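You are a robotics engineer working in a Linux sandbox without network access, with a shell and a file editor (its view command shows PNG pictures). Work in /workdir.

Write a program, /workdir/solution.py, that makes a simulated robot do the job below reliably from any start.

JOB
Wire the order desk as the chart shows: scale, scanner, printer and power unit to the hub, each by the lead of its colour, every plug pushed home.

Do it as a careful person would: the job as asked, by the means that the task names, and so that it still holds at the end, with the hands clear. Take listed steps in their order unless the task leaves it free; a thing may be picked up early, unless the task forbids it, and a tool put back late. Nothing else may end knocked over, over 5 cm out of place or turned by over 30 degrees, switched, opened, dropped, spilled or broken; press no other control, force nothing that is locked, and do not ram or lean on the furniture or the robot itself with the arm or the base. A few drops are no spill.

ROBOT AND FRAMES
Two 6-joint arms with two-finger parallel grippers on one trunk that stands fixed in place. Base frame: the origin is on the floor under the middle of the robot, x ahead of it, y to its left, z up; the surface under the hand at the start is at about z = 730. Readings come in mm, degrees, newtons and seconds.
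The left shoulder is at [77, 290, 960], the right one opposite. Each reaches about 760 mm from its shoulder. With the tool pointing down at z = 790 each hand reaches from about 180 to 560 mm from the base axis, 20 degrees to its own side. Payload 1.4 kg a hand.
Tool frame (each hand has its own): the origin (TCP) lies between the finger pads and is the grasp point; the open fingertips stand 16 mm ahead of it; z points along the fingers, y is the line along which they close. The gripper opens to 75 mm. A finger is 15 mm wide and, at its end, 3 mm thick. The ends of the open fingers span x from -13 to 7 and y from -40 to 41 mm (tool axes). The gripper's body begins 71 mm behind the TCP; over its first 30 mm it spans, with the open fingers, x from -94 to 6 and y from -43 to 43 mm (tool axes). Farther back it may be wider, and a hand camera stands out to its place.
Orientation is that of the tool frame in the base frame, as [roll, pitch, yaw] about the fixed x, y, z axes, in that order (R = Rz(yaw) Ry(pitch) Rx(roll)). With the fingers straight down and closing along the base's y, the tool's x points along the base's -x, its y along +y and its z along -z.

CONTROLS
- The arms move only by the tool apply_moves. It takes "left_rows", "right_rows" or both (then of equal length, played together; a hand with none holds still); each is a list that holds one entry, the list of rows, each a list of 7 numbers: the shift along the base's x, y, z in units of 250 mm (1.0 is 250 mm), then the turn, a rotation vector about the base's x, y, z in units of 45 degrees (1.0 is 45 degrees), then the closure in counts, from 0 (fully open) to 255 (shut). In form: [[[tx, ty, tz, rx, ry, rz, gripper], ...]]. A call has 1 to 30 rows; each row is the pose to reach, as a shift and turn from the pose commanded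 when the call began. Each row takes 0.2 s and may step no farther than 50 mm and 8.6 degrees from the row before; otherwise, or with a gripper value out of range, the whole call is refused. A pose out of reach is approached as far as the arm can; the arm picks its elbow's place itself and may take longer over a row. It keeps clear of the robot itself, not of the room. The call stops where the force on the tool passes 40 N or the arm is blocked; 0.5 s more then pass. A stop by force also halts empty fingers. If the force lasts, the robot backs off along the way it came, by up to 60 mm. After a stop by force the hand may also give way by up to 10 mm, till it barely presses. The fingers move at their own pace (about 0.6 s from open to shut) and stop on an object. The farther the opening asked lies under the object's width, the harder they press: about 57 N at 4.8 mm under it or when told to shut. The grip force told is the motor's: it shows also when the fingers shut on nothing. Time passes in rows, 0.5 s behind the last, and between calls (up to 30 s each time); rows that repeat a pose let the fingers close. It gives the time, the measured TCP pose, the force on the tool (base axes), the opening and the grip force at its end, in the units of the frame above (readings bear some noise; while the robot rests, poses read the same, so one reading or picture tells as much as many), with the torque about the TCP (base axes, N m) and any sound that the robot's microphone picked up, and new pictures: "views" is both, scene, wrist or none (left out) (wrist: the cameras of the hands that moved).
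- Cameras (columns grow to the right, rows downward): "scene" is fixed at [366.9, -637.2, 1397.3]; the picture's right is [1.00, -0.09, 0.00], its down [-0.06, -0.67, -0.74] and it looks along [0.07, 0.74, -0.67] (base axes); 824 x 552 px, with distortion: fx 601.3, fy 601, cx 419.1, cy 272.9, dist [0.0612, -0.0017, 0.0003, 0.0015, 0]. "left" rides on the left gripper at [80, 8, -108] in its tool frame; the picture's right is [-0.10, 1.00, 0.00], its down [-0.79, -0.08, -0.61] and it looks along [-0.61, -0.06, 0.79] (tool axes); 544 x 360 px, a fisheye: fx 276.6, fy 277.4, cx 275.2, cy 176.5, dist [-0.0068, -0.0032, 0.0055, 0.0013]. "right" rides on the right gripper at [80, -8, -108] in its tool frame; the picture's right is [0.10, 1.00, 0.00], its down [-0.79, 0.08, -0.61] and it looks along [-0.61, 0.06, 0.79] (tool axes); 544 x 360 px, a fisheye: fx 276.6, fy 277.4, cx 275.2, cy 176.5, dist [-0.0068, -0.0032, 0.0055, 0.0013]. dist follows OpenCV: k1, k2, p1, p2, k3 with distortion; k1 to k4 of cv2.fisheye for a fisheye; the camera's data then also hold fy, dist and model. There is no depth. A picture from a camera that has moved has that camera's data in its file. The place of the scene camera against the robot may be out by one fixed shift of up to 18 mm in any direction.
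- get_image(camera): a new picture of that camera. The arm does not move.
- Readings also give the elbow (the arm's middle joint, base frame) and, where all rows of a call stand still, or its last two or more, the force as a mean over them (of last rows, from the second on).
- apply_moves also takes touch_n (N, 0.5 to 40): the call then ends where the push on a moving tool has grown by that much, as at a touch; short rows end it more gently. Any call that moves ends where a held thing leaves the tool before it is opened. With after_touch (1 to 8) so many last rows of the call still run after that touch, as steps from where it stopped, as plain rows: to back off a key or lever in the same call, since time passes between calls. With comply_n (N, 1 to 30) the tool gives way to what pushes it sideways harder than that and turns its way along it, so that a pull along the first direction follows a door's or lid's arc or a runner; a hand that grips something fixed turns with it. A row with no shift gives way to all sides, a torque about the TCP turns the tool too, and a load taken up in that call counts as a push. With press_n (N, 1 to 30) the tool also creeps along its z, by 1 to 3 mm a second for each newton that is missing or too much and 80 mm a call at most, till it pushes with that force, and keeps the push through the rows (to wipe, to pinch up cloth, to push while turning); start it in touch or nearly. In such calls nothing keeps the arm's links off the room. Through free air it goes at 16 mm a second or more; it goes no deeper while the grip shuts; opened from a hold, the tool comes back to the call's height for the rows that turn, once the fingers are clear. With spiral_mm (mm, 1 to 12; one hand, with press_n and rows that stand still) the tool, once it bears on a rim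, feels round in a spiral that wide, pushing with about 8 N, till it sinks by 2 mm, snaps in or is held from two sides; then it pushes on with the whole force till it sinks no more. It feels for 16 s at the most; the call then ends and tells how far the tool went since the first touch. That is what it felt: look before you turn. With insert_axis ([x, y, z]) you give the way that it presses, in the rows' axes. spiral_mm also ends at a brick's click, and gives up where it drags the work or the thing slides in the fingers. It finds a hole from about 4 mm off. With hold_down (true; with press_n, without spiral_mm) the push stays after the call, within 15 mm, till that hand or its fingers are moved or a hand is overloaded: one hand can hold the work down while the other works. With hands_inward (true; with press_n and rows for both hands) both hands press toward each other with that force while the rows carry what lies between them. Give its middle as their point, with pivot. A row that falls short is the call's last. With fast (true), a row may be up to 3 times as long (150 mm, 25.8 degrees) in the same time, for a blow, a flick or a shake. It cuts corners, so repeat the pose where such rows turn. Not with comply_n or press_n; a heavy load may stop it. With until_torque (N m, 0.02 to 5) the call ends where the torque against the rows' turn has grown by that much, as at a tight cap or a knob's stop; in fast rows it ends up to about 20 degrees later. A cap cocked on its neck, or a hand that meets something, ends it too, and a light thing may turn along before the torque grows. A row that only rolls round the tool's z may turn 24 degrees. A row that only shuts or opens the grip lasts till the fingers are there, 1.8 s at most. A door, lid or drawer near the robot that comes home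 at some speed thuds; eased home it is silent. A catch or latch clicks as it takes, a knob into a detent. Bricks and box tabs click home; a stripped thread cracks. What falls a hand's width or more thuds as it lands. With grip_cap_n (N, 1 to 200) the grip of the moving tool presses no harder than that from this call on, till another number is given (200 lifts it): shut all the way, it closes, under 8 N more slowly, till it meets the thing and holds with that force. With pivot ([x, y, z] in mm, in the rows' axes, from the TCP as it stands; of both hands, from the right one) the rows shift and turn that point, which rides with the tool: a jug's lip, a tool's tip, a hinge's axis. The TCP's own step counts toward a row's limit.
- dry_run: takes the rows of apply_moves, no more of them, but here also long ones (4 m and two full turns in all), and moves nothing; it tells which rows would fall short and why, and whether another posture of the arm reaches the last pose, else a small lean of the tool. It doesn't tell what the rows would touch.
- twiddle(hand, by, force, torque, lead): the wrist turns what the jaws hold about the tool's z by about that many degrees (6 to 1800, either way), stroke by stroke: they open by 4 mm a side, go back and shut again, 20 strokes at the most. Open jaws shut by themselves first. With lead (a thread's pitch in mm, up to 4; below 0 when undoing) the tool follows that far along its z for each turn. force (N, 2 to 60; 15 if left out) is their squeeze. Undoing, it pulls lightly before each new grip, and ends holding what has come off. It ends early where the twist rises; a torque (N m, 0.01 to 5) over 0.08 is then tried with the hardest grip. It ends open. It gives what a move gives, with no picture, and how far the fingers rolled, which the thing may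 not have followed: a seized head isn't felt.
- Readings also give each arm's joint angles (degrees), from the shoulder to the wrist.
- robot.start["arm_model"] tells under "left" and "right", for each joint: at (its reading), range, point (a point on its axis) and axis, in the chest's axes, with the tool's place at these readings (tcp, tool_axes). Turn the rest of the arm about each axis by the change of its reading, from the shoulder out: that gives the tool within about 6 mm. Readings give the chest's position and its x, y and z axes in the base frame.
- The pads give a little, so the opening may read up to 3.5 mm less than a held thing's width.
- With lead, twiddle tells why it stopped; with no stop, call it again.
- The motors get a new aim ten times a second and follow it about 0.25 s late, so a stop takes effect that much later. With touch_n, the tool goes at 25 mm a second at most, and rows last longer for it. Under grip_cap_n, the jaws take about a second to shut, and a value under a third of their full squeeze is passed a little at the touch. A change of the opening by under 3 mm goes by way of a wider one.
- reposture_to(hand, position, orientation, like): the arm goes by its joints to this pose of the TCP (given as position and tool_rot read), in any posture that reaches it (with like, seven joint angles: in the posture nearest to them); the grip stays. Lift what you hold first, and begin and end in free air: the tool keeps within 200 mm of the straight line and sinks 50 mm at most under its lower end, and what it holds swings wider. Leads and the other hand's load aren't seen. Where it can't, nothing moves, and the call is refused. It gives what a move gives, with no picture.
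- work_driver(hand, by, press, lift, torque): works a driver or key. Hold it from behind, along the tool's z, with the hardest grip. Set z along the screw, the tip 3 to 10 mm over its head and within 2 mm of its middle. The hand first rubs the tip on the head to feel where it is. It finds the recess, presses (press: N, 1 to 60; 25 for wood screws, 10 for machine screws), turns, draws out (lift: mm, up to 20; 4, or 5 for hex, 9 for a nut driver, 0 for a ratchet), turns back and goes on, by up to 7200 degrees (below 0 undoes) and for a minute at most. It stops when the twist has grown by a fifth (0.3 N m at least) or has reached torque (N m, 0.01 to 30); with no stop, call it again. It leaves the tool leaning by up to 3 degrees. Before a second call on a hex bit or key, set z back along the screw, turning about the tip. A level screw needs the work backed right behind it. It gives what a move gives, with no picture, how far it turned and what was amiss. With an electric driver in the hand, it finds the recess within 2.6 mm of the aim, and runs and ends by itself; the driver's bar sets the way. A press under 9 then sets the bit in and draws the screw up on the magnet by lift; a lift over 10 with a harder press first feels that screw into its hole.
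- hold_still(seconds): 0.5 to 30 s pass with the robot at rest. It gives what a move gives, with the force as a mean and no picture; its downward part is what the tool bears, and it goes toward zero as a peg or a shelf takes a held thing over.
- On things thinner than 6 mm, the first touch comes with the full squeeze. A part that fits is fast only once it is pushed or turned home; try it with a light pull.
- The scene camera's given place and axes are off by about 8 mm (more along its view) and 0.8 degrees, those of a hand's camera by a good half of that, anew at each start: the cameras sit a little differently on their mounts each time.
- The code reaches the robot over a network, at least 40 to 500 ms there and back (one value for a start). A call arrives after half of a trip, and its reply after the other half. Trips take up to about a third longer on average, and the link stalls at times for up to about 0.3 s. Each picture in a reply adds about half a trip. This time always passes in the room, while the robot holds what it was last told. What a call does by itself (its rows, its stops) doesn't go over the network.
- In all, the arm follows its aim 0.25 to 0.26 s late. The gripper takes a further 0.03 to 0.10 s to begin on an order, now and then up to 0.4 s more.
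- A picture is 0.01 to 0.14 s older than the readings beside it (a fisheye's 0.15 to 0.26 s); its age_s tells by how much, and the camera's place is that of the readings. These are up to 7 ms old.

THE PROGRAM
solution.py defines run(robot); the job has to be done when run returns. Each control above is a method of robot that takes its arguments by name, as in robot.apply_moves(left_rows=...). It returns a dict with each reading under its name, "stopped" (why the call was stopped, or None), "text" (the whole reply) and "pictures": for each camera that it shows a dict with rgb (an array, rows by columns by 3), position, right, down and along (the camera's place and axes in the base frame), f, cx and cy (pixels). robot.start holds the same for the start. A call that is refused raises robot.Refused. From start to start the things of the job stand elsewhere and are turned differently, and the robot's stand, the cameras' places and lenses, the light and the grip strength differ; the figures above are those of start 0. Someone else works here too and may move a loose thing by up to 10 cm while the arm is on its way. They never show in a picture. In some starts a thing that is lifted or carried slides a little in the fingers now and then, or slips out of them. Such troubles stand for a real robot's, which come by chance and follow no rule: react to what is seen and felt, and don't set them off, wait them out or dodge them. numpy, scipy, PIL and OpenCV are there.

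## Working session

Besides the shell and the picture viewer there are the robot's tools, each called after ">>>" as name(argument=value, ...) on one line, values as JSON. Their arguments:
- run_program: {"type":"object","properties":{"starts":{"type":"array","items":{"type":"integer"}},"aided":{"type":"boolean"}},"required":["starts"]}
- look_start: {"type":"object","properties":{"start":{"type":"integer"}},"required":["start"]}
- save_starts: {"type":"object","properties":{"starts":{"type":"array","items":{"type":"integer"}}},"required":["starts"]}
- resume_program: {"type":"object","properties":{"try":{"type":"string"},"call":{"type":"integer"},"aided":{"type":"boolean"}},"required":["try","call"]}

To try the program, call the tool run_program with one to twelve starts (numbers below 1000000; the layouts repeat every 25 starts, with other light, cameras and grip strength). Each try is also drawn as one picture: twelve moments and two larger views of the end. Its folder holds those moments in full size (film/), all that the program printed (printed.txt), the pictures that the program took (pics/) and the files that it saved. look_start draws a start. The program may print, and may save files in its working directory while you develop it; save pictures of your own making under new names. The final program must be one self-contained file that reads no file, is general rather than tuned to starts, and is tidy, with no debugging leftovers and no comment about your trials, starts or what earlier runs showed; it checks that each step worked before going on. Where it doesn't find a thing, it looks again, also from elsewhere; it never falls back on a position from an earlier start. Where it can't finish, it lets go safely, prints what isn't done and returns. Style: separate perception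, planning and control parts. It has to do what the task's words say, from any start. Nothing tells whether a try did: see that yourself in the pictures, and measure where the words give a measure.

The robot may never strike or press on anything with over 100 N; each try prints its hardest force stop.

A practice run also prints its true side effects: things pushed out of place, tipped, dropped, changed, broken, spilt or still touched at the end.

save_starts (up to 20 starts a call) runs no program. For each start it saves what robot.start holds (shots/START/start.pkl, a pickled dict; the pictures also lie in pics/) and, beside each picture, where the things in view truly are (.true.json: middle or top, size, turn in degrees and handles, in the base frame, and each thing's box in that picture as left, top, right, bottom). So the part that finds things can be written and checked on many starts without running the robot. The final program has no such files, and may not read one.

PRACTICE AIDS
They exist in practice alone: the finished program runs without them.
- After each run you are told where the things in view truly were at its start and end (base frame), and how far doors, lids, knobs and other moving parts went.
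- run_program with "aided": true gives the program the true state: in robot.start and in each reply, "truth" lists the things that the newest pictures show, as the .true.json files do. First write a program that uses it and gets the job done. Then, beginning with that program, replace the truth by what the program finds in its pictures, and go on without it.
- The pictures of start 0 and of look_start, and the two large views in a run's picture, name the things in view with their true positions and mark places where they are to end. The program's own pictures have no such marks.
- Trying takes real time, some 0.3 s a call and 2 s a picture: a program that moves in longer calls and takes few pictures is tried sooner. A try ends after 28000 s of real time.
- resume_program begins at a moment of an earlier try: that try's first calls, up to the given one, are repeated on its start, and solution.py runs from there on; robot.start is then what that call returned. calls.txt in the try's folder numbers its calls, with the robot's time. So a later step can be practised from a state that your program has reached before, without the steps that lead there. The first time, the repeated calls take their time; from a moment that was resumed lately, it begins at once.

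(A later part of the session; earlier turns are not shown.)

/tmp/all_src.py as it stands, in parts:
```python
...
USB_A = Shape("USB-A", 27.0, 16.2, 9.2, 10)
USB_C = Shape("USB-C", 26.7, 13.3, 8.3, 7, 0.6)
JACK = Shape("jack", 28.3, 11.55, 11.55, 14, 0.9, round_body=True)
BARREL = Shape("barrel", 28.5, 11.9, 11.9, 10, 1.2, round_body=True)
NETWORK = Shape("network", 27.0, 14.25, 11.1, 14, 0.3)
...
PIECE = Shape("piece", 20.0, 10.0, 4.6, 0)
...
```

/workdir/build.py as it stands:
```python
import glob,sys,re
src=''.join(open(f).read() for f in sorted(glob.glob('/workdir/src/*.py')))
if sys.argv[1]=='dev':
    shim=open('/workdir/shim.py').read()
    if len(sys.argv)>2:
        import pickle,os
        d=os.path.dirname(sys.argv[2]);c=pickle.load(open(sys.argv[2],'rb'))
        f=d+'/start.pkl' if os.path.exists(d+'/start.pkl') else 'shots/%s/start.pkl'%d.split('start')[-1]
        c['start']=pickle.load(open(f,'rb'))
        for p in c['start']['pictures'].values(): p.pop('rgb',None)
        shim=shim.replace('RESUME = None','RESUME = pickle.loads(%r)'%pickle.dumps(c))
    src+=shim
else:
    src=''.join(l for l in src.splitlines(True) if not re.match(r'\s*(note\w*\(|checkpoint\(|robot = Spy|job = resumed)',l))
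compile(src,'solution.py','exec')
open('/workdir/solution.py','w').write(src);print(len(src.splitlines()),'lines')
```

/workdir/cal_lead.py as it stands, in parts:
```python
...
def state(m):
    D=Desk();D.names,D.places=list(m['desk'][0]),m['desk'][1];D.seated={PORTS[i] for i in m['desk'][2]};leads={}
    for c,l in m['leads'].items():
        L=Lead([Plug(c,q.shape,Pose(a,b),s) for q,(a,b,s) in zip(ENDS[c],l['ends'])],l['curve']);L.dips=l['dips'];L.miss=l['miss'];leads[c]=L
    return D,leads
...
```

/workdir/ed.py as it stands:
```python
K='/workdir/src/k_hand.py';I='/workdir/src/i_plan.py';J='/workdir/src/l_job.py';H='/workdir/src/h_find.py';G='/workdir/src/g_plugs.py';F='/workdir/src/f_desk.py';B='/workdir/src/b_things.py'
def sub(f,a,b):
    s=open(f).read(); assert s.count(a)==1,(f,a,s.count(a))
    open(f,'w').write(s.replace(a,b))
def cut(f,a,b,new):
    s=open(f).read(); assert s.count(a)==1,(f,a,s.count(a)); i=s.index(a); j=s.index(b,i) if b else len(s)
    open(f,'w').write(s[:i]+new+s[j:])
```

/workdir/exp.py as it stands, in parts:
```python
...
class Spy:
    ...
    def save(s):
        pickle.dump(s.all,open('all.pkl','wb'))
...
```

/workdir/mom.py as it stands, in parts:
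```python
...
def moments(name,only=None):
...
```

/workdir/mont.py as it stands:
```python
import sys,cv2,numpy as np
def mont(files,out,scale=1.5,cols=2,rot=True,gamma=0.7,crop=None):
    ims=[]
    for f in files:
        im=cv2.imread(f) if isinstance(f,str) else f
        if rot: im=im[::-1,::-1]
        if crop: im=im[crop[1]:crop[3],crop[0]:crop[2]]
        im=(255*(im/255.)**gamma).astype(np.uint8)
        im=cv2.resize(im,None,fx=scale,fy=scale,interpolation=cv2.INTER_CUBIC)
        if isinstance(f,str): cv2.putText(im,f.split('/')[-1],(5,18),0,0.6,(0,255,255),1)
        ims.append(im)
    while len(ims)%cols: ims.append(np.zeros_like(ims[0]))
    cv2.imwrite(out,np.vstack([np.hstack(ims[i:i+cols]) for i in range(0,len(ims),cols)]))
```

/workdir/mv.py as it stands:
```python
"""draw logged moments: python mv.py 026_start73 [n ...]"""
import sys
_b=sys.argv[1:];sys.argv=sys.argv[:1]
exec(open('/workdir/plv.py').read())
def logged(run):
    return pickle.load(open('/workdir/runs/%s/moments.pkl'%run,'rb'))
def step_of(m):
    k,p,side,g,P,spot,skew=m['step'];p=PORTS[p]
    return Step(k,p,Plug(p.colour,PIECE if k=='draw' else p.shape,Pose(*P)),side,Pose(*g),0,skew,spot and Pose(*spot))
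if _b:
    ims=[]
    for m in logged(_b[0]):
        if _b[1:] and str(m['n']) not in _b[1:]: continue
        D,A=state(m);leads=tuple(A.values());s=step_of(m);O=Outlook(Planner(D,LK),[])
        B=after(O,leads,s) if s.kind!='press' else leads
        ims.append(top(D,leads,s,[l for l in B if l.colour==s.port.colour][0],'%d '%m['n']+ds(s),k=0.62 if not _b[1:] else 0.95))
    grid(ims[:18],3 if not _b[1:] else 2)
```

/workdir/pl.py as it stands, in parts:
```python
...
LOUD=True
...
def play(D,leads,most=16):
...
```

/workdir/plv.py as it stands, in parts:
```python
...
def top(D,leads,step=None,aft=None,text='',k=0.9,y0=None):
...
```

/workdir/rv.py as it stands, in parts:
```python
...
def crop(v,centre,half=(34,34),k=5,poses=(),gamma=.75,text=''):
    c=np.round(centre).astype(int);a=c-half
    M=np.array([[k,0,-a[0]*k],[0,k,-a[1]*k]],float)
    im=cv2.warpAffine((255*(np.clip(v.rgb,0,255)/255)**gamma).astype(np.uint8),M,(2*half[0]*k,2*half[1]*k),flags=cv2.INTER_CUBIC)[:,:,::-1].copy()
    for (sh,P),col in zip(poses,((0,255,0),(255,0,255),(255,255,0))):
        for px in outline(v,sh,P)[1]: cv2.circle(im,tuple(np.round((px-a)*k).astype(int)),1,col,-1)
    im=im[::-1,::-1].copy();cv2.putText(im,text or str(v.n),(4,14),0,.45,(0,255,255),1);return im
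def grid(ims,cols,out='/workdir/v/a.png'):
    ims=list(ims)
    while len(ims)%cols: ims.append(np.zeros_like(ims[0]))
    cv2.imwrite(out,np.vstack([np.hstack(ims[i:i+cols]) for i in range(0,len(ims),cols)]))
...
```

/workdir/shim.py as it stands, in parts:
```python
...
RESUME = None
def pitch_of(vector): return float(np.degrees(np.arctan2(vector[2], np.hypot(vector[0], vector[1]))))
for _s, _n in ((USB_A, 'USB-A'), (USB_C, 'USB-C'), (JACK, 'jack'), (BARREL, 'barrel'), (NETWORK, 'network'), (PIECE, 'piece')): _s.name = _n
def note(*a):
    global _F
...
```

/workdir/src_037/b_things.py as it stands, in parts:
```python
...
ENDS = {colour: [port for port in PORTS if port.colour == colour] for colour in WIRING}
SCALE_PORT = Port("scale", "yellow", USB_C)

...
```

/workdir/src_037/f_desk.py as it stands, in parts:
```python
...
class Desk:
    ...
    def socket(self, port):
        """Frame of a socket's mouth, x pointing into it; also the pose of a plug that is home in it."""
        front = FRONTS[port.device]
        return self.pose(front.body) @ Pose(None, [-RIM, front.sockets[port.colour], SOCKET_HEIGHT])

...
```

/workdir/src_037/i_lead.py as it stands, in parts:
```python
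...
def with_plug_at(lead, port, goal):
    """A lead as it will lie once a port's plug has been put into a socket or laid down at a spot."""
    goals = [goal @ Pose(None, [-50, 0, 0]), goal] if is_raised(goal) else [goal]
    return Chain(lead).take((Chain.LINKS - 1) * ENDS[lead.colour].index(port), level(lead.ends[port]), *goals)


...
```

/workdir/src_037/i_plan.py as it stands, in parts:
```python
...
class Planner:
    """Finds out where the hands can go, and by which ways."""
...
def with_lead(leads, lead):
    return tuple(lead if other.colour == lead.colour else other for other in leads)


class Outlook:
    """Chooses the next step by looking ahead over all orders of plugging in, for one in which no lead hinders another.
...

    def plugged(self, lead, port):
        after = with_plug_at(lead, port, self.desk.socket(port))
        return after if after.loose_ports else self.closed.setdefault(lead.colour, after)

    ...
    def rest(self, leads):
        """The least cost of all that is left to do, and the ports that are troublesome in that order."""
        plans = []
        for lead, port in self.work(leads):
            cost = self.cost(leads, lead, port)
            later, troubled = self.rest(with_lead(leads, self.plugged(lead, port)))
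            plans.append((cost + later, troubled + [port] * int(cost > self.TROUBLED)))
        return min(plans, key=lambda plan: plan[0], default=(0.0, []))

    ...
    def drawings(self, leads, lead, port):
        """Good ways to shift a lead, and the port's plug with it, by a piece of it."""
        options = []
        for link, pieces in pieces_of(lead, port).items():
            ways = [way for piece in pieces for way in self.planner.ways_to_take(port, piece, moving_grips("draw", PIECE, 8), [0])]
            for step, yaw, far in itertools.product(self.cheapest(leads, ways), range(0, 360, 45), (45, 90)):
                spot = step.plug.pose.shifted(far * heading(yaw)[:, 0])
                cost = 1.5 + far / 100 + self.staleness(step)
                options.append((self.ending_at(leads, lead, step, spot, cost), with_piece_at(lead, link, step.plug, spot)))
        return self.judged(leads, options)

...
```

>>> run_program(starts=[175,177,180,181,184,185,188,190,191,193,197,199])

```text
start 175: the program ran to its end; ended at 538 s after 303 calls; force stops 0; side effects: none; picture: runs/038_start175/film.png
truly, at the start (base frame, mm): red lead middle [350.0, 150.0, 733.0]; red plug middle [445.0, 164.0, 736.0], turned -104.0 degrees; red plug middle [426.0, 95.0, 735.0], turned -103.0 degrees; yellow lead middle [396.0, 335.0, 732.0]; yellow plug middle [500.0, 415.0, 734.0], turned -95.0 degrees; yellow plug middle [486.0, 239.0, 735.0], turned -95.0 degrees; blue lead middle [348.0, -180.0, 732.0]; blue plug middle [433.0, -283.0, 736.0], turned -99.0 degrees; blue plug middle [462.0, -109.0, 736.0], turned -99.0 degrees; white lead middle [397.0, 35.0, 733.0]; white plug middle [477.0, -14.0, 736.0], turned -99.0 degrees; white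 plug middle [489.0, 56.0, 736.0], turned -100.0 degrees
truly, at the end (base frame, mm): red lead middle [435.0, 154.0, 757.0]; red plug middle [523.0, 191.0, 770.0], turned -90.0 degrees; red plug middle [520.0, 119.0, 770.0], turned -90.0 degrees; yellow lead middle [458.0, 178.0, 750.0]; yellow plug middle [576.0, 275.0, 770.0], turned -82.0 degrees; yellow plug middle [520.0, 73.0, 770.0], turned -90.0 degrees; blue lead middle [435.0, -70.0, 748.0]; blue plug middle [539.0, -172.0, 769.0], turned -97.0 degrees; blue plug middle [522.0, 27.0, 770.0], turned -90.0 degrees; white lead middle [435.0, -55.0, 758.0]; white plug middle [521.0, -91.0, 770.0], turned -90.0 degrees; white plug middle [521.0, -19.0, 770.0], turned -91.0 degrees; slip printer middle [635.0, -228.0, 794.0], turned -97.0 degrees; postal scale middle [672.0, 353.0, 768.0], turned -82.0 degrees
0 setbacks; All eight plugs are home.

start 177: the program ran to its end; ended at 426 s after 299 calls; force stops 0; side effects: none; picture: runs/038_start177/film.png
truly, at the start (base frame, mm): red lead middle [310.0, -3.0, 733.0]; red plug middle [404.0, -24.0, 736.0], turned -125.0 degrees; red plug middle [361.0, -82.0, 735.0], turned -125.0 degrees; yellow lead middle [275.0, 203.0, 732.0]; yellow plug middle [396.0, 254.0, 734.0], turned -109.0 degrees; yellow plug middle [338.0, 87.0, 735.0], turned -109.0 degrees; blue lead middle [253.0, -359.0, 732.0]; blue plug middle [363.0, -434.0, 736.0], turned -83.0 degrees; blue plug middle [341.0, -259.0, 736.0], turned -83.0 degrees; white lead middle [285.0, -198.0, 733.0]; white plug middle [377.0, -216.0, 736.0], turned -78.0 degrees; white plug middle [363.0, -146.0, 736.0], turned -78.0 degrees; slip printer middle [545.0,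 -360.0, 794.0], turned -91.0 degrees; postal scale middle [591.0, 190.0, 768.0], turned -89.0 degrees
truly, at the end (base frame, mm): red lead middle [385.0, 4.0, 758.0]; red plug middle [473.0, 41.0, 770.0], turned -90.0 degrees; red plug middle [471.0, -31.0, 770.0], turned -90.0 degrees; yellow lead middle [387.0, 25.0, 751.0]; yellow plug middle [486.0, 124.0, 771.0], turned -89.0 degrees; yellow plug middle [470.0, -77.0, 770.0], turned -90.0 degrees; blue lead middle [363.0, -213.0, 748.0]; blue plug middle [444.0, -313.0, 770.0], turned -91.0 degrees; blue plug middle [472.0, -123.0, 770.0], turned -90.0 degrees; white lead middle [385.0, -203.0, 757.0]; white plug middle [471.0, -241.0, 770.0], turned -91.0 degrees; white plug middle [471.0, -169.0, 770.0], turned -91.0 degrees; slip printer middle [546.0, -359.0, 794.0], turned -91.0 degrees; postal scale middle [591.0, 190.0, 768.0], turned -89.0 degrees
1 setbacks; All eight plugs are home.

start 180: the program ran to its end; ended at 512 s after 288 calls; force stops 0; side effects: none; picture: runs/038_start180/film.png
truly, at the start (base frame, mm): red lead middle [329.0, 176.0, 733.0]; red plug middle [412.0, 224.0, 736.0], turned -82.0 degrees; red plug middle [420.0, 152.0, 735.0], turned -82.0 degrees; yellow lead middle [327.0, 325.0, 732.0]; yellow plug middle [394.0, 438.0, 734.0], turned -73.0 degrees; yellow plug middle [447.0, 271.0, 735.0], turned -73.0 degrees; blue lead middle [322.0, -173.0, 732.0]; blue plug middle [448.0, -218.0, 736.0], turned -68.0 degrees; blue plug middle [384.0, -59.0, 736.0], turned -73.0 degrees; white lead middle [402.0, 3.0, 733.0]; white plug middle [481.0, -49.0, 736.0], turned -102.0 degrees; white plug middle [494.0, 22.0, 736.0], turned -100.0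 degrees; slip printer middle [631.0, -186.0, 794.0], turned -107.0 degrees
truly, at the end (base frame, mm): red lead middle [435.0, 204.0, 756.0]; red plug middle [523.0, 241.0, 770.0], turned -90.0 degrees; red plug middle [520.0, 169.0, 769.0], turned -90.0 degrees; yellow lead middle [455.0, 228.0, 750.0]; yellow plug middle [571.0, 319.0, 770.0], turned -89.0 degrees; yellow plug middle [520.0, 123.0, 770.0], turned -90.0 degrees; blue lead middle [438.0, -12.0, 748.0]; blue plug middle [546.0, -114.0, 770.0], turned -107.0 degrees; blue plug middle [523.0, 77.0, 770.0], turned -90.0 degrees; white lead middle [435.0, -5.0, 758.0]; white plug middle [521.0, -41.0, 770.0], turned -91.0 degrees; white plug middle [521.0, 31.0, 770.0], turned -90.0 degrees; slip printer middle [631.0, -186.0, 794.0], turned -107.0 degrees; postal scale middle [677.0, 383.0, 768.0], turned -90.0 degrees
0 setbacks; All eight plugs are home.

start 181: the program ran to its end; ended at 577 s after 336 calls; force stops 0; side effects: none; picture: runs/038_start181/film.png
truly, at the start (base frame, mm): red lead middle [300.0, -64.0, 733.0]; red plug middle [381.0, -14.0, 736.0], turned -80.0 degrees; red plug middle [391.0, -85.0, 735.0], turned -80.0 degrees; yellow lead middle [309.0, 114.0, 732.0]; yellow plug middle [383.0, 223.0, 734.0], turned -77.0 degrees; yellow plug middle [425.0, 52.0, 735.0], turned -76.0 degrees; blue lead middle [265.0, -302.0, 732.0]; blue plug middle [333.0, -416.0, 736.0], turned -108.0 degrees; blue plug middle [388.0, -249.0, 736.0], turned -108.0 degrees; white lead middle [270.0, -165.0, 733.0]; white plug middle [357.0, -202.0, 736.0], turned -90.0 degrees; white plug middle [357.0, -130.0, 736.0], turned -90.0 degrees; slip printer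 middle [567.0, -372.0, 794.0], turned -98.0 degrees; postal scale middle [558.0, 176.0, 768.0], turned -90.0 degrees
truly, at the end (base frame, mm): red lead middle [385.0, 4.0, 758.0]; red plug middle [473.0, 40.0, 770.0], turned -90.0 degrees; red plug middle [470.0, -31.0, 770.0], turned -90.0 degrees; yellow lead middle [369.0, 15.0, 749.0]; yellow plug middle [453.0, 111.0, 770.0], turned -90.0 degrees; yellow plug middle [470.0, -77.0, 770.0], turned -90.0 degrees; blue lead middle [376.0, -214.0, 749.0]; blue plug middle [472.0, -314.0, 770.0], turned -98.0 degrees; blue plug middle [472.0, -123.0, 770.0], turned -90.0 degrees; white lead middle [385.0, -203.0, 760.0]; white plug middle [470.0, -241.0, 771.0], turned -91.0 degrees; white plug middle [471.0, -169.0, 770.0], turned -91.0 degrees; postal scale middle [558.0, 175.0, 768.0], turned -90.0 degrees; slip printer middle [567.0, -372.0, 794.0], turned -98.0 degrees
3 setbacks; All eight plugs are home.

start 184: the program ran to its end; ended at 427 s after 272 calls; force stops 0; side effects: none; picture: runs/038_start184/film.png
truly, at the start (base frame, mm): red lead middle [372.0, 10.0, 733.0]; red plug middle [452.0, 63.0, 736.0], turned -78.0 degrees; red plug middle [464.0, -7.0, 735.0], turned -78.0 degrees; yellow lead middle [272.0, 95.0, 733.0]; yellow plug middle [353.0, 197.0, 734.0], turned -81.0 degrees; yellow plug middle [384.0, 23.0, 736.0], turned -81.0 degrees; blue lead middle [370.0, -386.0, 732.0]; blue plug middle [502.0, -409.0, 736.0], turned -59.0 degrees; blue plug middle [410.0, -259.0, 736.0], turned -59.0 degrees; white lead middle [368.0, -100.0, 733.0]; white plug middle [455.0, -133.0, 736.0], turned -88.0 degrees; white plug middle [453.0, -61.0, 736.0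], turned -88.0 degrees; postal scale middle [595.0, 224.0, 768.0], turned -90.0 degrees
truly, at the end (base frame, mm): red lead middle [435.0, 53.0, 756.0]; red plug middle [523.0, 91.0, 769.0], turned -90.0 degrees; red plug middle [520.0, 18.0, 770.0], turned -89.0 degrees; yellow lead middle [412.0, 62.0, 749.0]; yellow plug middle [490.0, 160.0, 770.0], turned -90.0 degrees; yellow plug middle [520.0, -27.0, 770.0], turned -90.0 degrees; blue lead middle [444.0, -181.0, 749.0]; blue plug middle [551.0, -275.0, 770.0], turned -84.0 degrees; blue plug middle [522.0, -73.0, 770.0], turned -90.0 degrees; white lead middle [435.0, -155.0, 759.0]; white plug middle [521.0, -191.0, 770.0], turned -91.0 degrees; white plug middle [521.0, -119.0, 770.0], turned -90.0 degrees; postal scale middle [596.0, 224.0, 768.0], turned -90.0 degrees; slip printer middle [658.0, -308.0, 794.0], turned -84.0 degrees
1 setbacks; All eight plugs are home.

start 185: the program ran to its end; ended at 457 s after 265 calls; force stops 0; side effects: none; picture: runs/038_start185/film.png
truly, at the start (base frame, mm): red lead middle [383.0, -57.0, 733.0]; red plug middle [459.0, 2.0, 736.0], turned -74.0 degrees; red plug middle [475.0, -68.0, 735.0], turned -74.0 degrees; yellow lead middle [367.0, 139.0, 732.0]; yellow plug middle [414.0, 261.0, 734.0], turned -63.0 degrees; yellow plug middle [494.0, 104.0, 735.0], turned -63.0 degrees; blue lead middle [384.0, -329.0, 732.0]; blue plug middle [476.0, -426.0, 736.0], turned -95.0 degrees; blue plug middle [492.0, -250.0, 736.0], turned -95.0 degrees; white lead middle [359.0, -125.0, 734.0]; white plug middle [445.0, -178.0, 736.0], turned -105.0 degrees; white plug middle [445.0, -90.0, 737.0], turned -89.0 degrees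; slip printer middle [613.0, -369.0, 794.0], turned -92.0 degrees
truly, at the end (base frame, mm): red lead middle [435.0, 5.0, 758.0]; red plug middle [523.0, 41.0, 770.0], turned -89.0 degrees; red plug middle [520.0, -31.0, 770.0], turned -90.0 degrees; yellow lead middle [439.0, 18.0, 749.0]; yellow plug middle [543.0, 117.0, 770.0], turned -80.0 degrees; yellow plug middle [520.0, -77.0, 770.0], turned -90.0 degrees; blue lead middle [421.0, -221.0, 752.0]; blue plug middle [512.0, -322.0, 770.0], turned -91.0 degrees; blue plug middle [522.0, -123.0, 770.0], turned -90.0 degrees; white lead middle [436.0, -203.0, 752.0]; white plug middle [520.0, -241.0, 769.0], turned -91.0 degrees; white plug middle [521.0, -169.0, 770.0], turned -90.0 degrees; slip printer middle [613.0, -369.0, 794.0], turned -92.0 degrees; postal scale middle [638.0, 196.0, 768.0], turned -81.0 degrees
1 setbacks; All eight plugs are home.

start 188: the program ran to its end; ended at 627 s after 346 calls; force stops 0; side effects: none; picture: runs/038_start188/film.png
truly, at the start (base frame, mm): red lead middle [351.0, 13.0, 733.0]; red plug middle [430.0, 66.0, 736.0], turned -78.0 degrees; red plug middle [443.0, -5.0, 735.0], turned -78.0 degrees; yellow lead middle [232.0, 189.0, 732.0]; yellow plug middle [343.0, 259.0, 734.0], turned -100.0 degrees; yellow plug middle [314.0, 85.0, 735.0], turned -100.0 degrees; blue lead middle [318.0, -338.0, 732.0]; blue plug middle [419.0, -424.0, 736.0], turned -89.0 degrees; blue plug middle [417.0, -248.0, 736.0], turned -89.0 degrees; white lead middle [364.0, -146.0, 733.0]; white plug middle [458.0, -144.0, 736.0], turned -66.0 degrees; white plug middle [429.0, -78.0, 736.0], turned -66.0 degrees; slip printer middle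 [591.0, -318.0, 794.0], turned -94.0 degrees; postal scale middle [567.0, 246.0, 768.0], turned -70.0 degrees
truly, at the end (base frame, mm): red lead middle [385.0, 54.0, 756.0]; red plug middle [473.0, 91.0, 770.0], turned -90.0 degrees; red plug middle [470.0, 19.0, 769.0], turned -90.0 degrees; yellow lead middle [387.0, 68.0, 749.0]; yellow plug middle [489.0, 171.0, 770.0], turned -77.0 degrees; yellow plug middle [470.0, -27.0, 770.0], turned -90.0 degrees; blue lead middle [387.0, -170.0, 749.0]; blue plug middle [493.0, -266.0, 770.0], turned -94.0 degrees; blue plug middle [472.0, -73.0, 770.0], turned -90.0 degrees; white lead middle [385.0, -154.0, 757.0]; white plug middle [471.0, -191.0, 770.0], turned -89.0 degrees; white plug middle [471.0, -119.0, 770.0], turned -90.0 degrees; postal scale middle [578.0, 257.0, 768.0], turned -77.0 degrees; slip printer middle [592.0, -318.0, 794.0], turned -94.0 degrees
2 setbacks; All eight plugs are home.

start 190: the program ran to its end; ended at 507 s after 274 calls; force stops 0; side effects: none; picture: runs/038_start190/film.png
truly, at the start (base frame, mm): red lead middle [370.0, 97.0, 733.0]; red plug middle [470.0, 94.0, 736.0], turned -120.0 degrees; red plug middle [432.0, 33.0, 735.0], turned -120.0 degrees; yellow lead middle [304.0, 258.0, 732.0]; yellow plug middle [423.0, 313.0, 734.0], turned -107.0 degrees; yellow plug middle [372.0, 145.0, 735.0], turned -107.0 degrees; blue lead middle [339.0, -200.0, 732.0]; blue plug middle [399.0, -319.0, 736.0], turned -112.0 degrees; blue plug middle [465.0, -155.0, 736.0], turned -112.0 degrees; white lead middle [370.0, -40.0, 733.0]; white plug middle [438.0, -105.0, 736.0], turned -111.0 degrees; white plug middle [464.0, -38.0, 736.0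], turned -111.0 degrees; slip printer middle [618.0, -260.0, 794.0], turned -93.0 degrees; postal scale middle [607.0, 272.0, 768.0], turned -90.0 degrees
truly, at the end (base frame, mm): red lead middle [436.0, 93.0, 759.0]; red plug middle [523.0, 141.0, 770.0], turned -90.0 degrees; red plug middle [520.0, 69.0, 770.0], turned -90.0 degrees; yellow lead middle [418.0, 113.0, 749.0]; yellow plug middle [501.0, 209.0, 770.0], turned -91.0 degrees; yellow plug middle [520.0, 23.0, 770.0], turned -90.0 degrees; blue lead middle [423.0, -115.0, 752.0]; blue plug middle [518.0, -210.0, 770.0], turned -93.0 degrees; blue plug middle [522.0, -23.0, 769.0], turned -90.0 degrees; white lead middle [436.0, -104.0, 754.0]; white plug middle [521.0, -141.0, 770.0], turned -90.0 degrees; white plug middle [521.0, -69.0, 770.0], turned -90.0 degrees; postal scale middle [607.0, 272.0, 768.0], turned -90.0 degrees; slip printer middle [618.0, -260.0, 794.0], turned -93.0 degrees
0 setbacks; All eight plugs are home.

start 191: the program ran to its end; ended at 461 s after 286 calls; force stops 0; side effects: none; picture: runs/038_start191/film.png
truly, at the start (base frame, mm): red lead middle [268.0, 39.0, 733.0]; red plug middle [350.0, 89.0, 736.0], turned -81.0 degrees; red plug middle [359.0, 17.0, 735.0], turned -81.0 degrees; yellow lead middle [301.0, 231.0, 732.0]; yellow plug middle [395.0, 323.0, 734.0], turned -88.0 degrees; yellow plug middle [402.0, 147.0, 735.0], turned -88.0 degrees; blue lead middle [247.0, -259.0, 732.0]; blue plug middle [357.0, -334.0, 736.0], turned -83.0 degrees; blue plug middle [335.0, -159.0, 736.0], turned -83.0 degrees; white lead middle [353.0, -52.0, 733.0]; white plug middle [436.0, -95.0, 736.0], turned -95.0 degrees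; white plug middle [442.0, -23.0, 736.0], turned -95.0 degrees; postal scale middle [549.0, 296.0, 768.0], turned -84.0 degrees; slip printer middle [547.0, -264.0, 794.0], turned -95.0 degrees
truly, at the end (base frame, mm): red lead middle [385.0, 104.0, 757.0]; red plug middle [473.0, 141.0, 770.0], turned -90.0 degrees; red plug middle [470.0, 69.0, 770.0], turned -90.0 degrees; yellow lead middle [368.0, 116.0, 749.0]; yellow plug middle [451.0, 221.0, 769.0], turned -84.0 degrees; yellow plug middle [470.0, 23.0, 770.0], turned -90.0 degrees; blue lead middle [365.0, -111.0, 749.0]; blue plug middle [450.0, -210.0, 770.0], turned -95.0 degrees; blue plug middle [472.0, -23.0, 770.0], turned -90.0 degrees; white lead middle [385.0, -104.0, 759.0]; white plug middle [471.0, -141.0, 770.0], turned -90.0 degrees; white plug middle [471.0, -69.0, 770.0], turned -90.0 degrees; slip printer middle [548.0, -264.0, 794.0], turned -95.0 degrees; postal scale middle [549.0, 296.0, 768.0], turned -84.0 degrees
1 setbacks; All eight plugs are home.

start 193: the program ran to its end; ended at 412 s after 266 calls; force stops 0; side effects: none; picture: runs/038_start193/film.png
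truly, at the start (base frame, mm): red lead middle [395.0, 8.0, 733.0]; red plug middle [462.0, 76.0, 736.0], turned -66.0 degrees; red plug middle [489.0, 9.0, 735.0], turned -66.0 degrees; yellow lead middle [339.0, 250.0, 732.0]; yellow plug middle [464.0, 290.0, 734.0], turned -114.0 degrees; yellow plug middle [393.0, 129.0, 735.0], turned -114.0 degrees; blue lead middle [280.0, -219.0, 733.0]; blue plug middle [393.0, -289.0, 736.0], turned -80.0 degrees; blue plug middle [364.0, -114.0, 736.0], turned -80.0 degrees; white lead middle [380.0, -101.0, 733.0]; white plug middle [463.0, -145.0, 736.0], turned -95.0 degrees; white plug middle [470.0, -74.0, 736.0], turned -95.0 degrees; slip printer middle [607.0, -342.0, 794.0], turned -108.0 degrees; postal scale middle [623.0, 238.0, 768.0], turned -86.0 degrees
truly, at the end (base frame, mm): red lead middle [435.0, 55.0, 758.0]; red plug middle [523.0, 91.0, 770.0], turned -90.0 degrees; red plug middle [521.0, 19.0, 770.0], turned -90.0 degrees; yellow lead middle [428.0, 67.0, 751.0]; yellow plug middle [522.0, 166.0, 771.0], turned -85.0 degrees; yellow plug middle [520.0, -27.0, 770.0], turned -90.0 degrees; blue lead middle [427.0, -161.0, 748.0]; blue plug middle [523.0, -269.0, 770.0], turned -107.0 degrees; blue plug middle [522.0, -73.0, 770.0], turned -90.0 degrees; white lead middle [435.0, -154.0, 760.0]; white plug middle [521.0, -191.0, 770.0], turned -91.0 degrees; white plug middle [521.0, -119.0, 770.0], turned -90.0 degrees; slip printer middle [607.0, -342.0, 794.0], turned -108.0 degrees; postal scale middle [623.0, 238.0, 768.0], turned -86.0 degrees
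1 setbacks; All eight plugs are home.

start 197: the program ran to its end; ended at 448 s after 256 calls; force stops 0; side effects: none; picture: runs/038_start197/film.png
truly, at the start (base frame, mm): red lead middle [333.0, 58.0, 733.0]; red plug middle [428.0, 46.0, 736.0], turned -119.0 degrees; red plug middle [391.0, -15.0, 735.0], turned -119.0 degrees; yellow lead middle [254.0, 195.0, 732.0]; yellow plug middle [339.0, 295.0, 734.0], turned -83.0 degrees; yellow plug middle [363.0, 120.0, 735.0], turned -83.0 degrees; blue lead middle [300.0, -328.0, 732.0]; blue plug middle [427.0, -369.0, 736.0], turned -67.0 degrees; blue plug middle [357.0, -207.0, 736.0], turned -67.0 degrees; white lead middle [279.0, -89.0, 733.0]; white plug middle [351.0, -149.0, 736.0], turned -108.0 degrees; white plug middle [373.0, -81.0, 736.0], turned -108.0 degrees; slip printer middle [573.0, -329.0, 794.0], turned -97.0 degrees; postal scale middle [579.0, 231.0, 768.0], turned -94.0 degrees
truly, at the end (base frame, mm): red lead middle [386.0, 54.0, 753.0]; red plug middle [473.0, 91.0, 770.0], turned -90.0 degrees; red plug middle [470.0, 19.0, 770.0], turned -89.0 degrees; yellow lead middle [377.0, 76.0, 754.0]; yellow plug middle [469.0, 176.0, 770.0], turned -94.0 degrees; yellow plug middle [470.0, -27.0, 770.0], turned -90.0 degrees; blue lead middle [378.0, -170.0, 751.0]; blue plug middle [476.0, -273.0, 769.0], turned -97.0 degrees; blue plug middle [472.0, -73.0, 769.0], turned -90.0 degrees; white lead middle [386.0, -153.0, 753.0]; white plug middle [471.0, -191.0, 770.0], turned -90.0 degrees; white plug middle [471.0, -119.0, 770.0], turned -90.0 degrees; slip printer middle [573.0, -329.0, 794.0], turned -97.0 degrees; postal scale middle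 [579.0, 231.0, 768.0], turned -94.0 degrees
0 setbacks; All eight plugs are home.

start 199: the program ran to its end; ended at 530 s after 339 calls; force stops 0; side effects: none; picture: runs/038_start199/film.png
truly, at the start (base frame, mm): red lead middle [327.0, 183.0, 733.0]; red plug middle [418.0, 213.0, 736.0], turned -93.0 degrees; red plug middle [412.0, 142.0, 735.0], turned -93.0 degrees; yellow lead middle [351.0, 388.0, 732.0]; yellow plug middle [474.0, 432.0, 734.0], turned -112.0 degrees; yellow plug middle [409.0, 269.0, 735.0], turned -112.0 degrees; blue lead middle [331.0, -138.0, 732.0]; blue plug middle [410.0, -246.0, 736.0], turned -103.0 degrees; blue plug middle [448.0, -74.0, 736.0], turned -103.0 degrees; white lead middle [399.0, 97.0, 733.0]; white plug middle [466.0, 41.0, 736.0], turned -116.0 degrees; white plug middle [498.0, 105.0, 736.0], turned -116.0 degrees; slip printer middle [620.0, -153.0, 794.0], turned -89.0 degrees; postal scale middle [653.0, 367.0, 768.0], turned -102.0 degrees
truly, at the end (base frame, mm): red lead middle [436.0, 204.0, 751.0]; red plug middle [523.0, 241.0, 769.0], turned -90.0 degrees; red plug middle [520.0, 169.0, 769.0], turned -90.0 degrees; yellow lead middle [438.0, 233.0, 753.0]; yellow plug middle [537.0, 326.0, 769.0], turned -101.0 degrees; yellow plug middle [521.0, 123.0, 770.0], turned -90.0 degrees; blue lead middle [424.0, -16.0, 749.0]; blue plug middle [518.0, -110.0, 770.0], turned -89.0 degrees; blue plug middle [522.0, 77.0, 770.0], turned -90.0 degrees; white lead middle [436.0, -19.0, 761.0]; white plug middle [521.0, -41.0, 770.0], turned -90.0 degrees; white plug middle [521.0, 31.0, 770.0], turned -90.0 degrees; slip printer middle [620.0, -153.0, 794.0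], turned -89.0 degrees; postal scale middle [653.0, 367.0, 768.0], turned -102.0 degrees
0 setbacks; All eight plugs are home.
```

```bash
cd /workdir && python -c "
from PIL import Image
im=Image.open('start0/pics/000_scene.png');print(im.size)
im.crop((520,120,824,360)).resize((912,720),Image.LANCZOS).save('v/chart.png')"; cat cal_lead.py | head -30; cat plv.py | head -40
```

```text
(824, 552)
exec(open('/workdir/mom.py').read())
R=pickle.load(open('/workdir/moments.pkl','rb'))
def state(m):
    D=Desk();D.names,D.places=list(m['desk'][0]),m['desk'][1];D.seated={PORTS[i] for i in m['desk'][2]};leads={}
    for c,l in m['leads'].items():
        L=Lead([Plug(c,q.shape,Pose(a,b),s) for q,(a,b,s) in zip(ENDS[c],l['ends'])],l['curve']);L.dips=l['dips'];L.miss=l['miss'];leads[c]=L
    return D,leads
NM={nm(p):p for p in PORTS}
def transitions():
  T=[]
  for run in R:
    for a,b in zip(run,run[1:]):
        w=a['line'].split();kind,p=w[4],NM[w[5]]
        (DA,A),(DB,B)=state(a),state(b);c=p.colour
        if c not in A or c not in B or not DA.knows(p) or min(q.score for L in(A[c],B[c]) for q in L.ends.values())==0: continue
        if kind=='plug' and p in DB.seated: T.append(('second' if MATE[p] in DA.seated else 'first',a['run'][-2:],a['n'],p,A[c],B[c],DA.socket(p)))
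        if kind in('move','unplug') and p not in DB.seated:
            s=np.array(re.search(r'SPOT \[(.*?)\]',a['line'])[1].split(),float);g=Pose(DA.socket(p).R,s)
            if np.linalg.norm(B[c].ends[p].pose.p-s)<30: T.append(('move',a['run'][-2:],a['n'],p,A[c],B[c],g))
  return T
"""draw moments and the plan: python plv.py 45/99 ..."""
import sys
_a=sys.argv[1:];__name__='x'
exec(open('/workdir/pl.py').read())
def top(D,leads,step=None,aft=None,text='',k=0.9,y0=None):
    y0=D.pose('bank').p[1]+390;W,Hh=int(760*k),int(380*k);im=np.full((Hh,W,3),70,np.uint8)
    def px(P): P=np.atleast_2d(P);return np.round(np.stack([(y0-P[:,1])*k,(620-P[:,0])*k],1)).astype(np.int32)
    for b in D.boxes(): cv2.polylines(im,[cv2.convexHull(px(b))],True,(160,160,160),1)
    for L in leads:
        c=BGR[L.colour];cv2.polylines(im,[px(L.points)],False,c,2,cv2.LINE_AA)
        for p in L.ends.values(): cv2.polylines(im,[px([p.pose.p,p.boot])],False,c if p.score else (255,0,255),7 if not p.raised else 4)
    for L in leads:
        for col,run,ch in L.dips:
            if ch<.5 and not L.foreseen: cv2.circle(im,tuple(px(L.at(run))[0]),5,BGR[L.colour],-1)
    if aft is not None:
        for q in px(aft.points): cv2.circle(im,tuple(q),1,(0,255,0),-1)
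    if step is not None: cv2.circle(im,tuple(px(step.plug.middle)[0]),9,(0,255,0),1)
    cv2.putText(im,text,(4,14),0,.45,(0,255,255),1);return im
if _a:
  ims=[];LOUD=False
  for a in _a:
    m=moment(a);D,A=state(m);leads=tuple(A.values());O=Outlook(Planner(D,LK),[]);s=O.next_step(leads)
    B=after(O,leads,s);ims.append(top(D,leads,s,[l for l in B if l.colour==s.port.colour][0],a+' '+ds(s)))
  grid(ims,2)
```

View /workdir/v/chart.png

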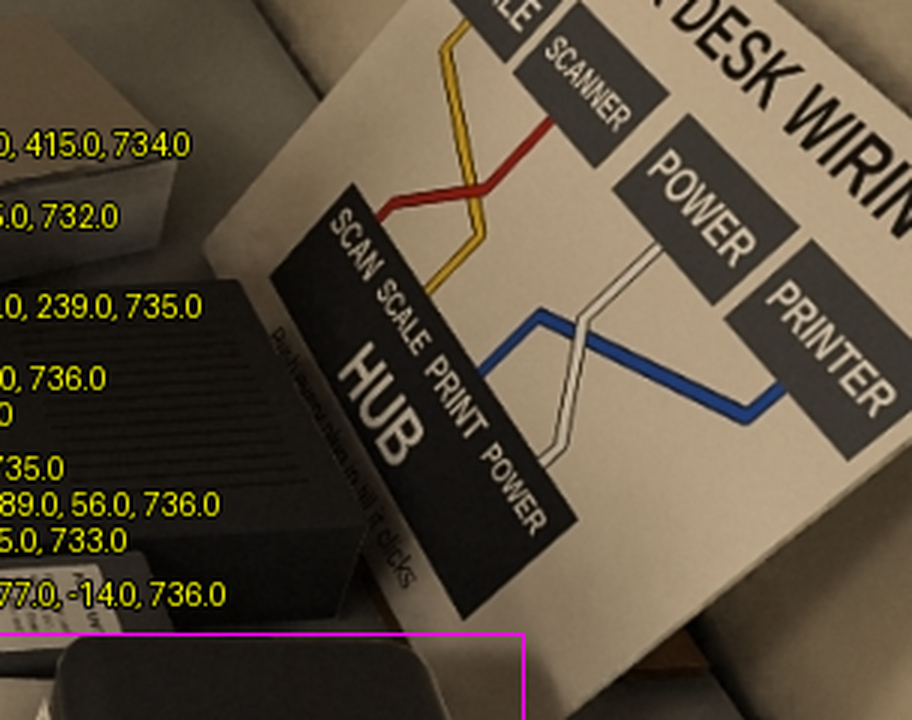

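```bash
cd /workdir && cat > /tmp/e3.py <<'E'
from ed import *
sub(B,'''SCALE_PORT = ''','''ORDER = ("yellow", "red", "blue", "white")
SCALE_PORT = ''')
sub(I,'''    def plugged(self, lead, port):
''','''    def due(self, leads):
        """The work on the first lead that is not done."""
        work = self.work(leads)
        first = min((ORDER.index(lead.colour) for lead, _ in work), default=None)
        return [(lead, port) for lead, port in work if ORDER.index(lead.colour) == first]

    def plugged(self, lead, port):
''')
sub(I,'''        plans = []
        for lead, port in self.work(leads):
''','''        plans = []
        for lead, port in self.due(leads):
''')
sub(I,'''        options = []
        for lead, port in self.work(leads):
            later = ''','''        options = []
        for lead, port in self.due(leads):
            later = ''')
E
PYTHONPATH=/workdir python /tmp/e3.py && python build.py dev && cat > /tmp/mk0.py <<'E'
import glob,pickle
out={}
for d in sorted(glob.glob('/workdir/runs/03[0678]_start*')):
    try: m=pickle.load(open(d+'/moments.pkl','rb'))[0]
    except Exception as e: continue
    L=int(d.split('start')[1])%25
    if len(m['desk'][0])==3 and not m['desk'][2] and len(m['leads'])==4: m['run']=d;out[L]=m
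print(sorted(out),len(out))
pickle.dump(out,open('/workdir/first.pkl','wb'))
E
python /tmp/mk0.py; cat > /tmp/t11.py <<'E'
import sys
_c=sys.argv[1:];__name__='x'
exec(open('/workdir/pl.py').read());LOUD=False
M=pickle.load(open('/workdir/first.pkl','rb'))
for L in (sorted(M)[int(_c[0])::2] if len(_c)==1 else map(int,_c[1:])):
    D,A=state(M[L]);print('L%d'%L,play(D,tuple(A.values()),20),flush=True)
E
(python /tmp/t11.py 0 > /tmp/t9_0.txt 2>&1 &  python /tmp/t11.py 1 > /tmp/t9_1.txt 2>&1; wait); cat /tmp/t9_0.txt /tmp/t9_1.txt | cut -c1-190
```

```text
2721 lines
[0, 1, 2, 3, 4, 5, 6, 7, 8, 9, 10, 11, 12, 13, 14, 15, 16, 17, 18, 20, 21, 22, 23, 24] 24
Traceback (most recent call last):
  File "/tmp/t11.py", line 3, in <module>
    exec(open('/workdir/pl.py').read());LOUD=False
    ~~~~^^^^^^^^^^^^^^^^^^^^^^^^^^^^^^^
  File "<string>", line 2, in <module>
  File "<string>", line 1, in <module>
  File "<string>", line 2, in <module>
  File "<string>", line 8, in <module>
AttributeError: 'Shape' object has no attribute 'name'
Traceback (most recent call last):
  File "/tmp/t11.py", line 3, in <module>
    exec(open('/workdir/pl.py').read());LOUD=False
    ~~~~^^^^^^^^^^^^^^^^^^^^^^^^^^^^^^^
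  File "<string>", line 2, in <module>
  File "<string>", line 1, in <module>
  File "<string>", line 2, in <module>
  File "<string>", line 8, in <module>
AttributeError: 'Shape' object has no attribute 'name'
```

```bash
cd /workdir && head -12 mom.py | cut -c1-200; cat dev.py | head -20 | cut -c1-200
```

```text
"""planning moments of a run"""
exec(open('/workdir/rv.py').read())
import re
def nm(q): return '%s/%s'%(q.colour[0],q.device[:3])
def note_options(*s): pass
def note_costs(*a): pass
def moments(name,only=None):
    r=Run(name);text=open(r.d+'/log.txt').read().splitlines();keep={};cache={};out=[]
    instep=False
    for i,l in enumerate(text):
        if l.startswith('CHECKPOINT'):
            if instep and ys:
import numpy as np, pickle, os, sys
from scipy.spatial.transform import Rotation as Rot
R0=np.diag([-1.,1,-1])
def ori(yaw,tilt,roll=0):
    return Rot.from_euler('ZYX',[yaw,-tilt,roll],degrees=True).as_matrix()@R0
LOG=[]
class Arm:
    def __init__(s,robot,h):
        s.r=robot;s.h=h;s.sync(robot.start);s.g=0 if robot.start[h+'_finger_gap']>70 else 255
    def sync(s,o):
        s.p=np.array(o[s.h+'_position'],float);s.R=Rot.from_euler('xyz',o[s.h+'_tool_rot'],degrees=True).as_matrix()
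    def go(s,p,R=None,g=None,step=30,hold=2,**kw):
        if g is not None:s.g=g
        if R is None:R=s.R
        d=np.array(p,float)-s.p;w=Rot.from_matrix(R@s.R.T).as_rotvec(degrees=True)
        n=int(max(1,np.ceil(np.linalg.norm(d)/step),np.ceil(np.linalg.norm(w)/7)))
        rows=[[*(d*(i+1)/n/250),*(w*(i+1)/n/45),s.g] for i in range(n)]
        rows+= [rows[-1]]*hold
        o=s.r.apply_moves(**{s.h+'_rows':[[[float(x) for x in r] for r in rows]]},**kw)
        s.p=np.array(p,float);s.R=R
```

```bash
cd /workdir && head -10 rv.py | cut -c1-200
```

```text
"""replay helpers: looks of a run"""
import glob,pickle,json
_src=''.join(open(f).read() for f in sorted(glob.glob('/workdir/src/*.py')))
open('/tmp/all_src.py','w').write(_src)
exec(compile(_src,'/tmp/all_src.py','exec'))
np.set_printoptions(precision=2,suppress=True,linewidth=200)
from mont import mont
SH={s.name:s for s in(USB_A,USB_C,JACK,BARREL,NETWORK)}
_L={}
class Run:
```

```bash
cd /workdir && python - <<'E'
s=open('rv.py').read()
s=s.replace("SH={s.name","def pitch_of(vector): return float(np.degrees(np.arctan2(vector[2], np.hypot(vector[0], vector[1]))))\nfor _s, _n in ((USB_A, 'USB-A'), (USB_C, 'USB-C'), (JACK, 'jack'), (BARREL, 'barrel'), (NETWORK, 'network'), (PIECE, 'piece')): _s.name = _n\nSH={s.name")
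open('rv.py','w').write(s)
E
(python /tmp/t11.py 0 > /tmp/t9_0.txt 2>&1 &  python /tmp/t11.py 1 > /tmp/t9_1.txt 2>&1; wait); cat /tmp/t9_0.txt /tmp/t9_1.txt | cut -c1-190
```

```text
Still running in the background as job /tmp/bash_jobs.1000/4a1cbd3033cb (pid 13035).
```

```bash
sleep 120; cat /tmp/t9_0.txt /tmp/t9_1.txt | cut -c1-190
```

```text
L0 MOVE:r/hub(5) DRAW:w/hub(6) y/hub y/sca r/sca r/hub b/hub b/pri DRAW:w/pow(6) w/hub w/pow  [39.2s]
L2 MOVE:w/hub(4) MOVE:r/hub(5) y/hub y/sca DRAW:r/hub(6) r/hub r/sca b/pri b/hub w/hub w/pow  [37.2s]
L4 MOVE:r/hub(4) y/hub y/sca r/hub r/sca b/hub b/pri w/hub w/pow  [17.7s]
L6 MOVE:w/hub(4) DRAW:r/hub(6) y/hub y/sca r/sca r/hub b/hub b/pri w/hub w/pow  [34.9s]
L8 MOVE:r/hub(4) MOVE:b/hub(5) y/hub y/sca r/sca r/hub b/hub b/pri w/hub w/pow  [21.7s]
L10 DRAW:w/hub(6) MOVE:r/hub(6) y/hub y/sca r/sca r/hub b/hub b/pri w/hub w/pow  [37.0s]
L12 MOVE:w/pow(4) MOVE:r/hub(4) y/hub y/sca r/sca r/hub(7) b/hub b/pri w/hub w/pow  [36.5s]
L14 y/hub y/sca r/hub r/sca b/hub DRAW:w/hub(8) b/pri w/pow w/hub  [23.3s]
L1 MOVE:r/hub(5) MOVE:w/hub(5) y/hub y/sca r/hub r/sca b/hub b/pri w/pow w/hub  [40.1s]
L3 DRAW:r/sca(6) DRAW:r/hub(6) y/hub y/sca r/sca r/hub(4) b/hub b/pri w/pow w/hub  [18.0s]
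L5 DRAW:r/hub(6) y/hub y/sca r/hub r/sca(4) b/hub b/pri w/pow w/hub  [19.9s]
L7 MOVE:w/hub(4) MOVE:y/sca(5) y/sca y/hub r/sca r/hub b/hub b/pri w/pow w/hub  [36.9s]
L9 DRAW:w/hub(6) MOVE:r/hub(5) y/hub y/sca r/sca r/hub b/hub b/pri w/hub w/pow  [37.5s]
L11 MOVE:r/hub(4) y/hub y/sca r/sca r/hub b/pri b/hub w/hub w/pow  [17.6s]
L13 MOVE:w/hub(4) MOVE:y/hub(5) MOVE:r/hub(4) y/hub y/sca r/hub r/sca b/hub b/pri w/hub w/pow  [34.1s]
L15 MOVE:r/hub(4) MOVE:w/hub(4) y/hub y/sca r/hub r/sca b/hub b/pri w/pow w/hub  [36.9s]
L17 MOVE:w/hub(6) MOVE:b/pri(5) y/hub y/sca DRAW:r/hub(7) r/hub r/sca b/hub b/pri w/hub w/pow  [34.8s]
L20 MOVE:r/hub(4) y/hub y/sca r/hub r/sca b/hub b/pri w/hub(5) w/pow  [36.6s]
```

```bash
cd /workdir && kill -- -$(cat /tmp/bash_jobs.1000/4a1cbd3033cb/pid) 2>/dev/null; cat > /tmp/t12.py <<'E'
import sys
_c=sys.argv[1:];sys.argv=sys.argv[:1]
exec(open('/workdir/mv.py').read())
M=pickle.load(open('/workdir/first.pkl','rb'));ims=[];LOUD=False
for L in map(int,_c):
    D,A=state(M[L]);leads=tuple(A.values());ims.append(top(D,leads,text='L%d'%L,k=0.55))
    O=Outlook(Planner(D,LK),[])
    for q in ENDS['yellow'][::-1]+ENDS['blue']:
        l=[l for l in leads if l.colour==q.colour][0];leads=with_lead(leads,with_plug_at(l,q,D.socket(q)))
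    ims[-1]=top(D,leads,text='L%d'%L,k=0.55)
grid(ims,3)
E
python /tmp/t12.py 0 1 2 3 4 5 6 7 8 9 10 11 12 13 14 15 17 23
```

```text
(no output)
```

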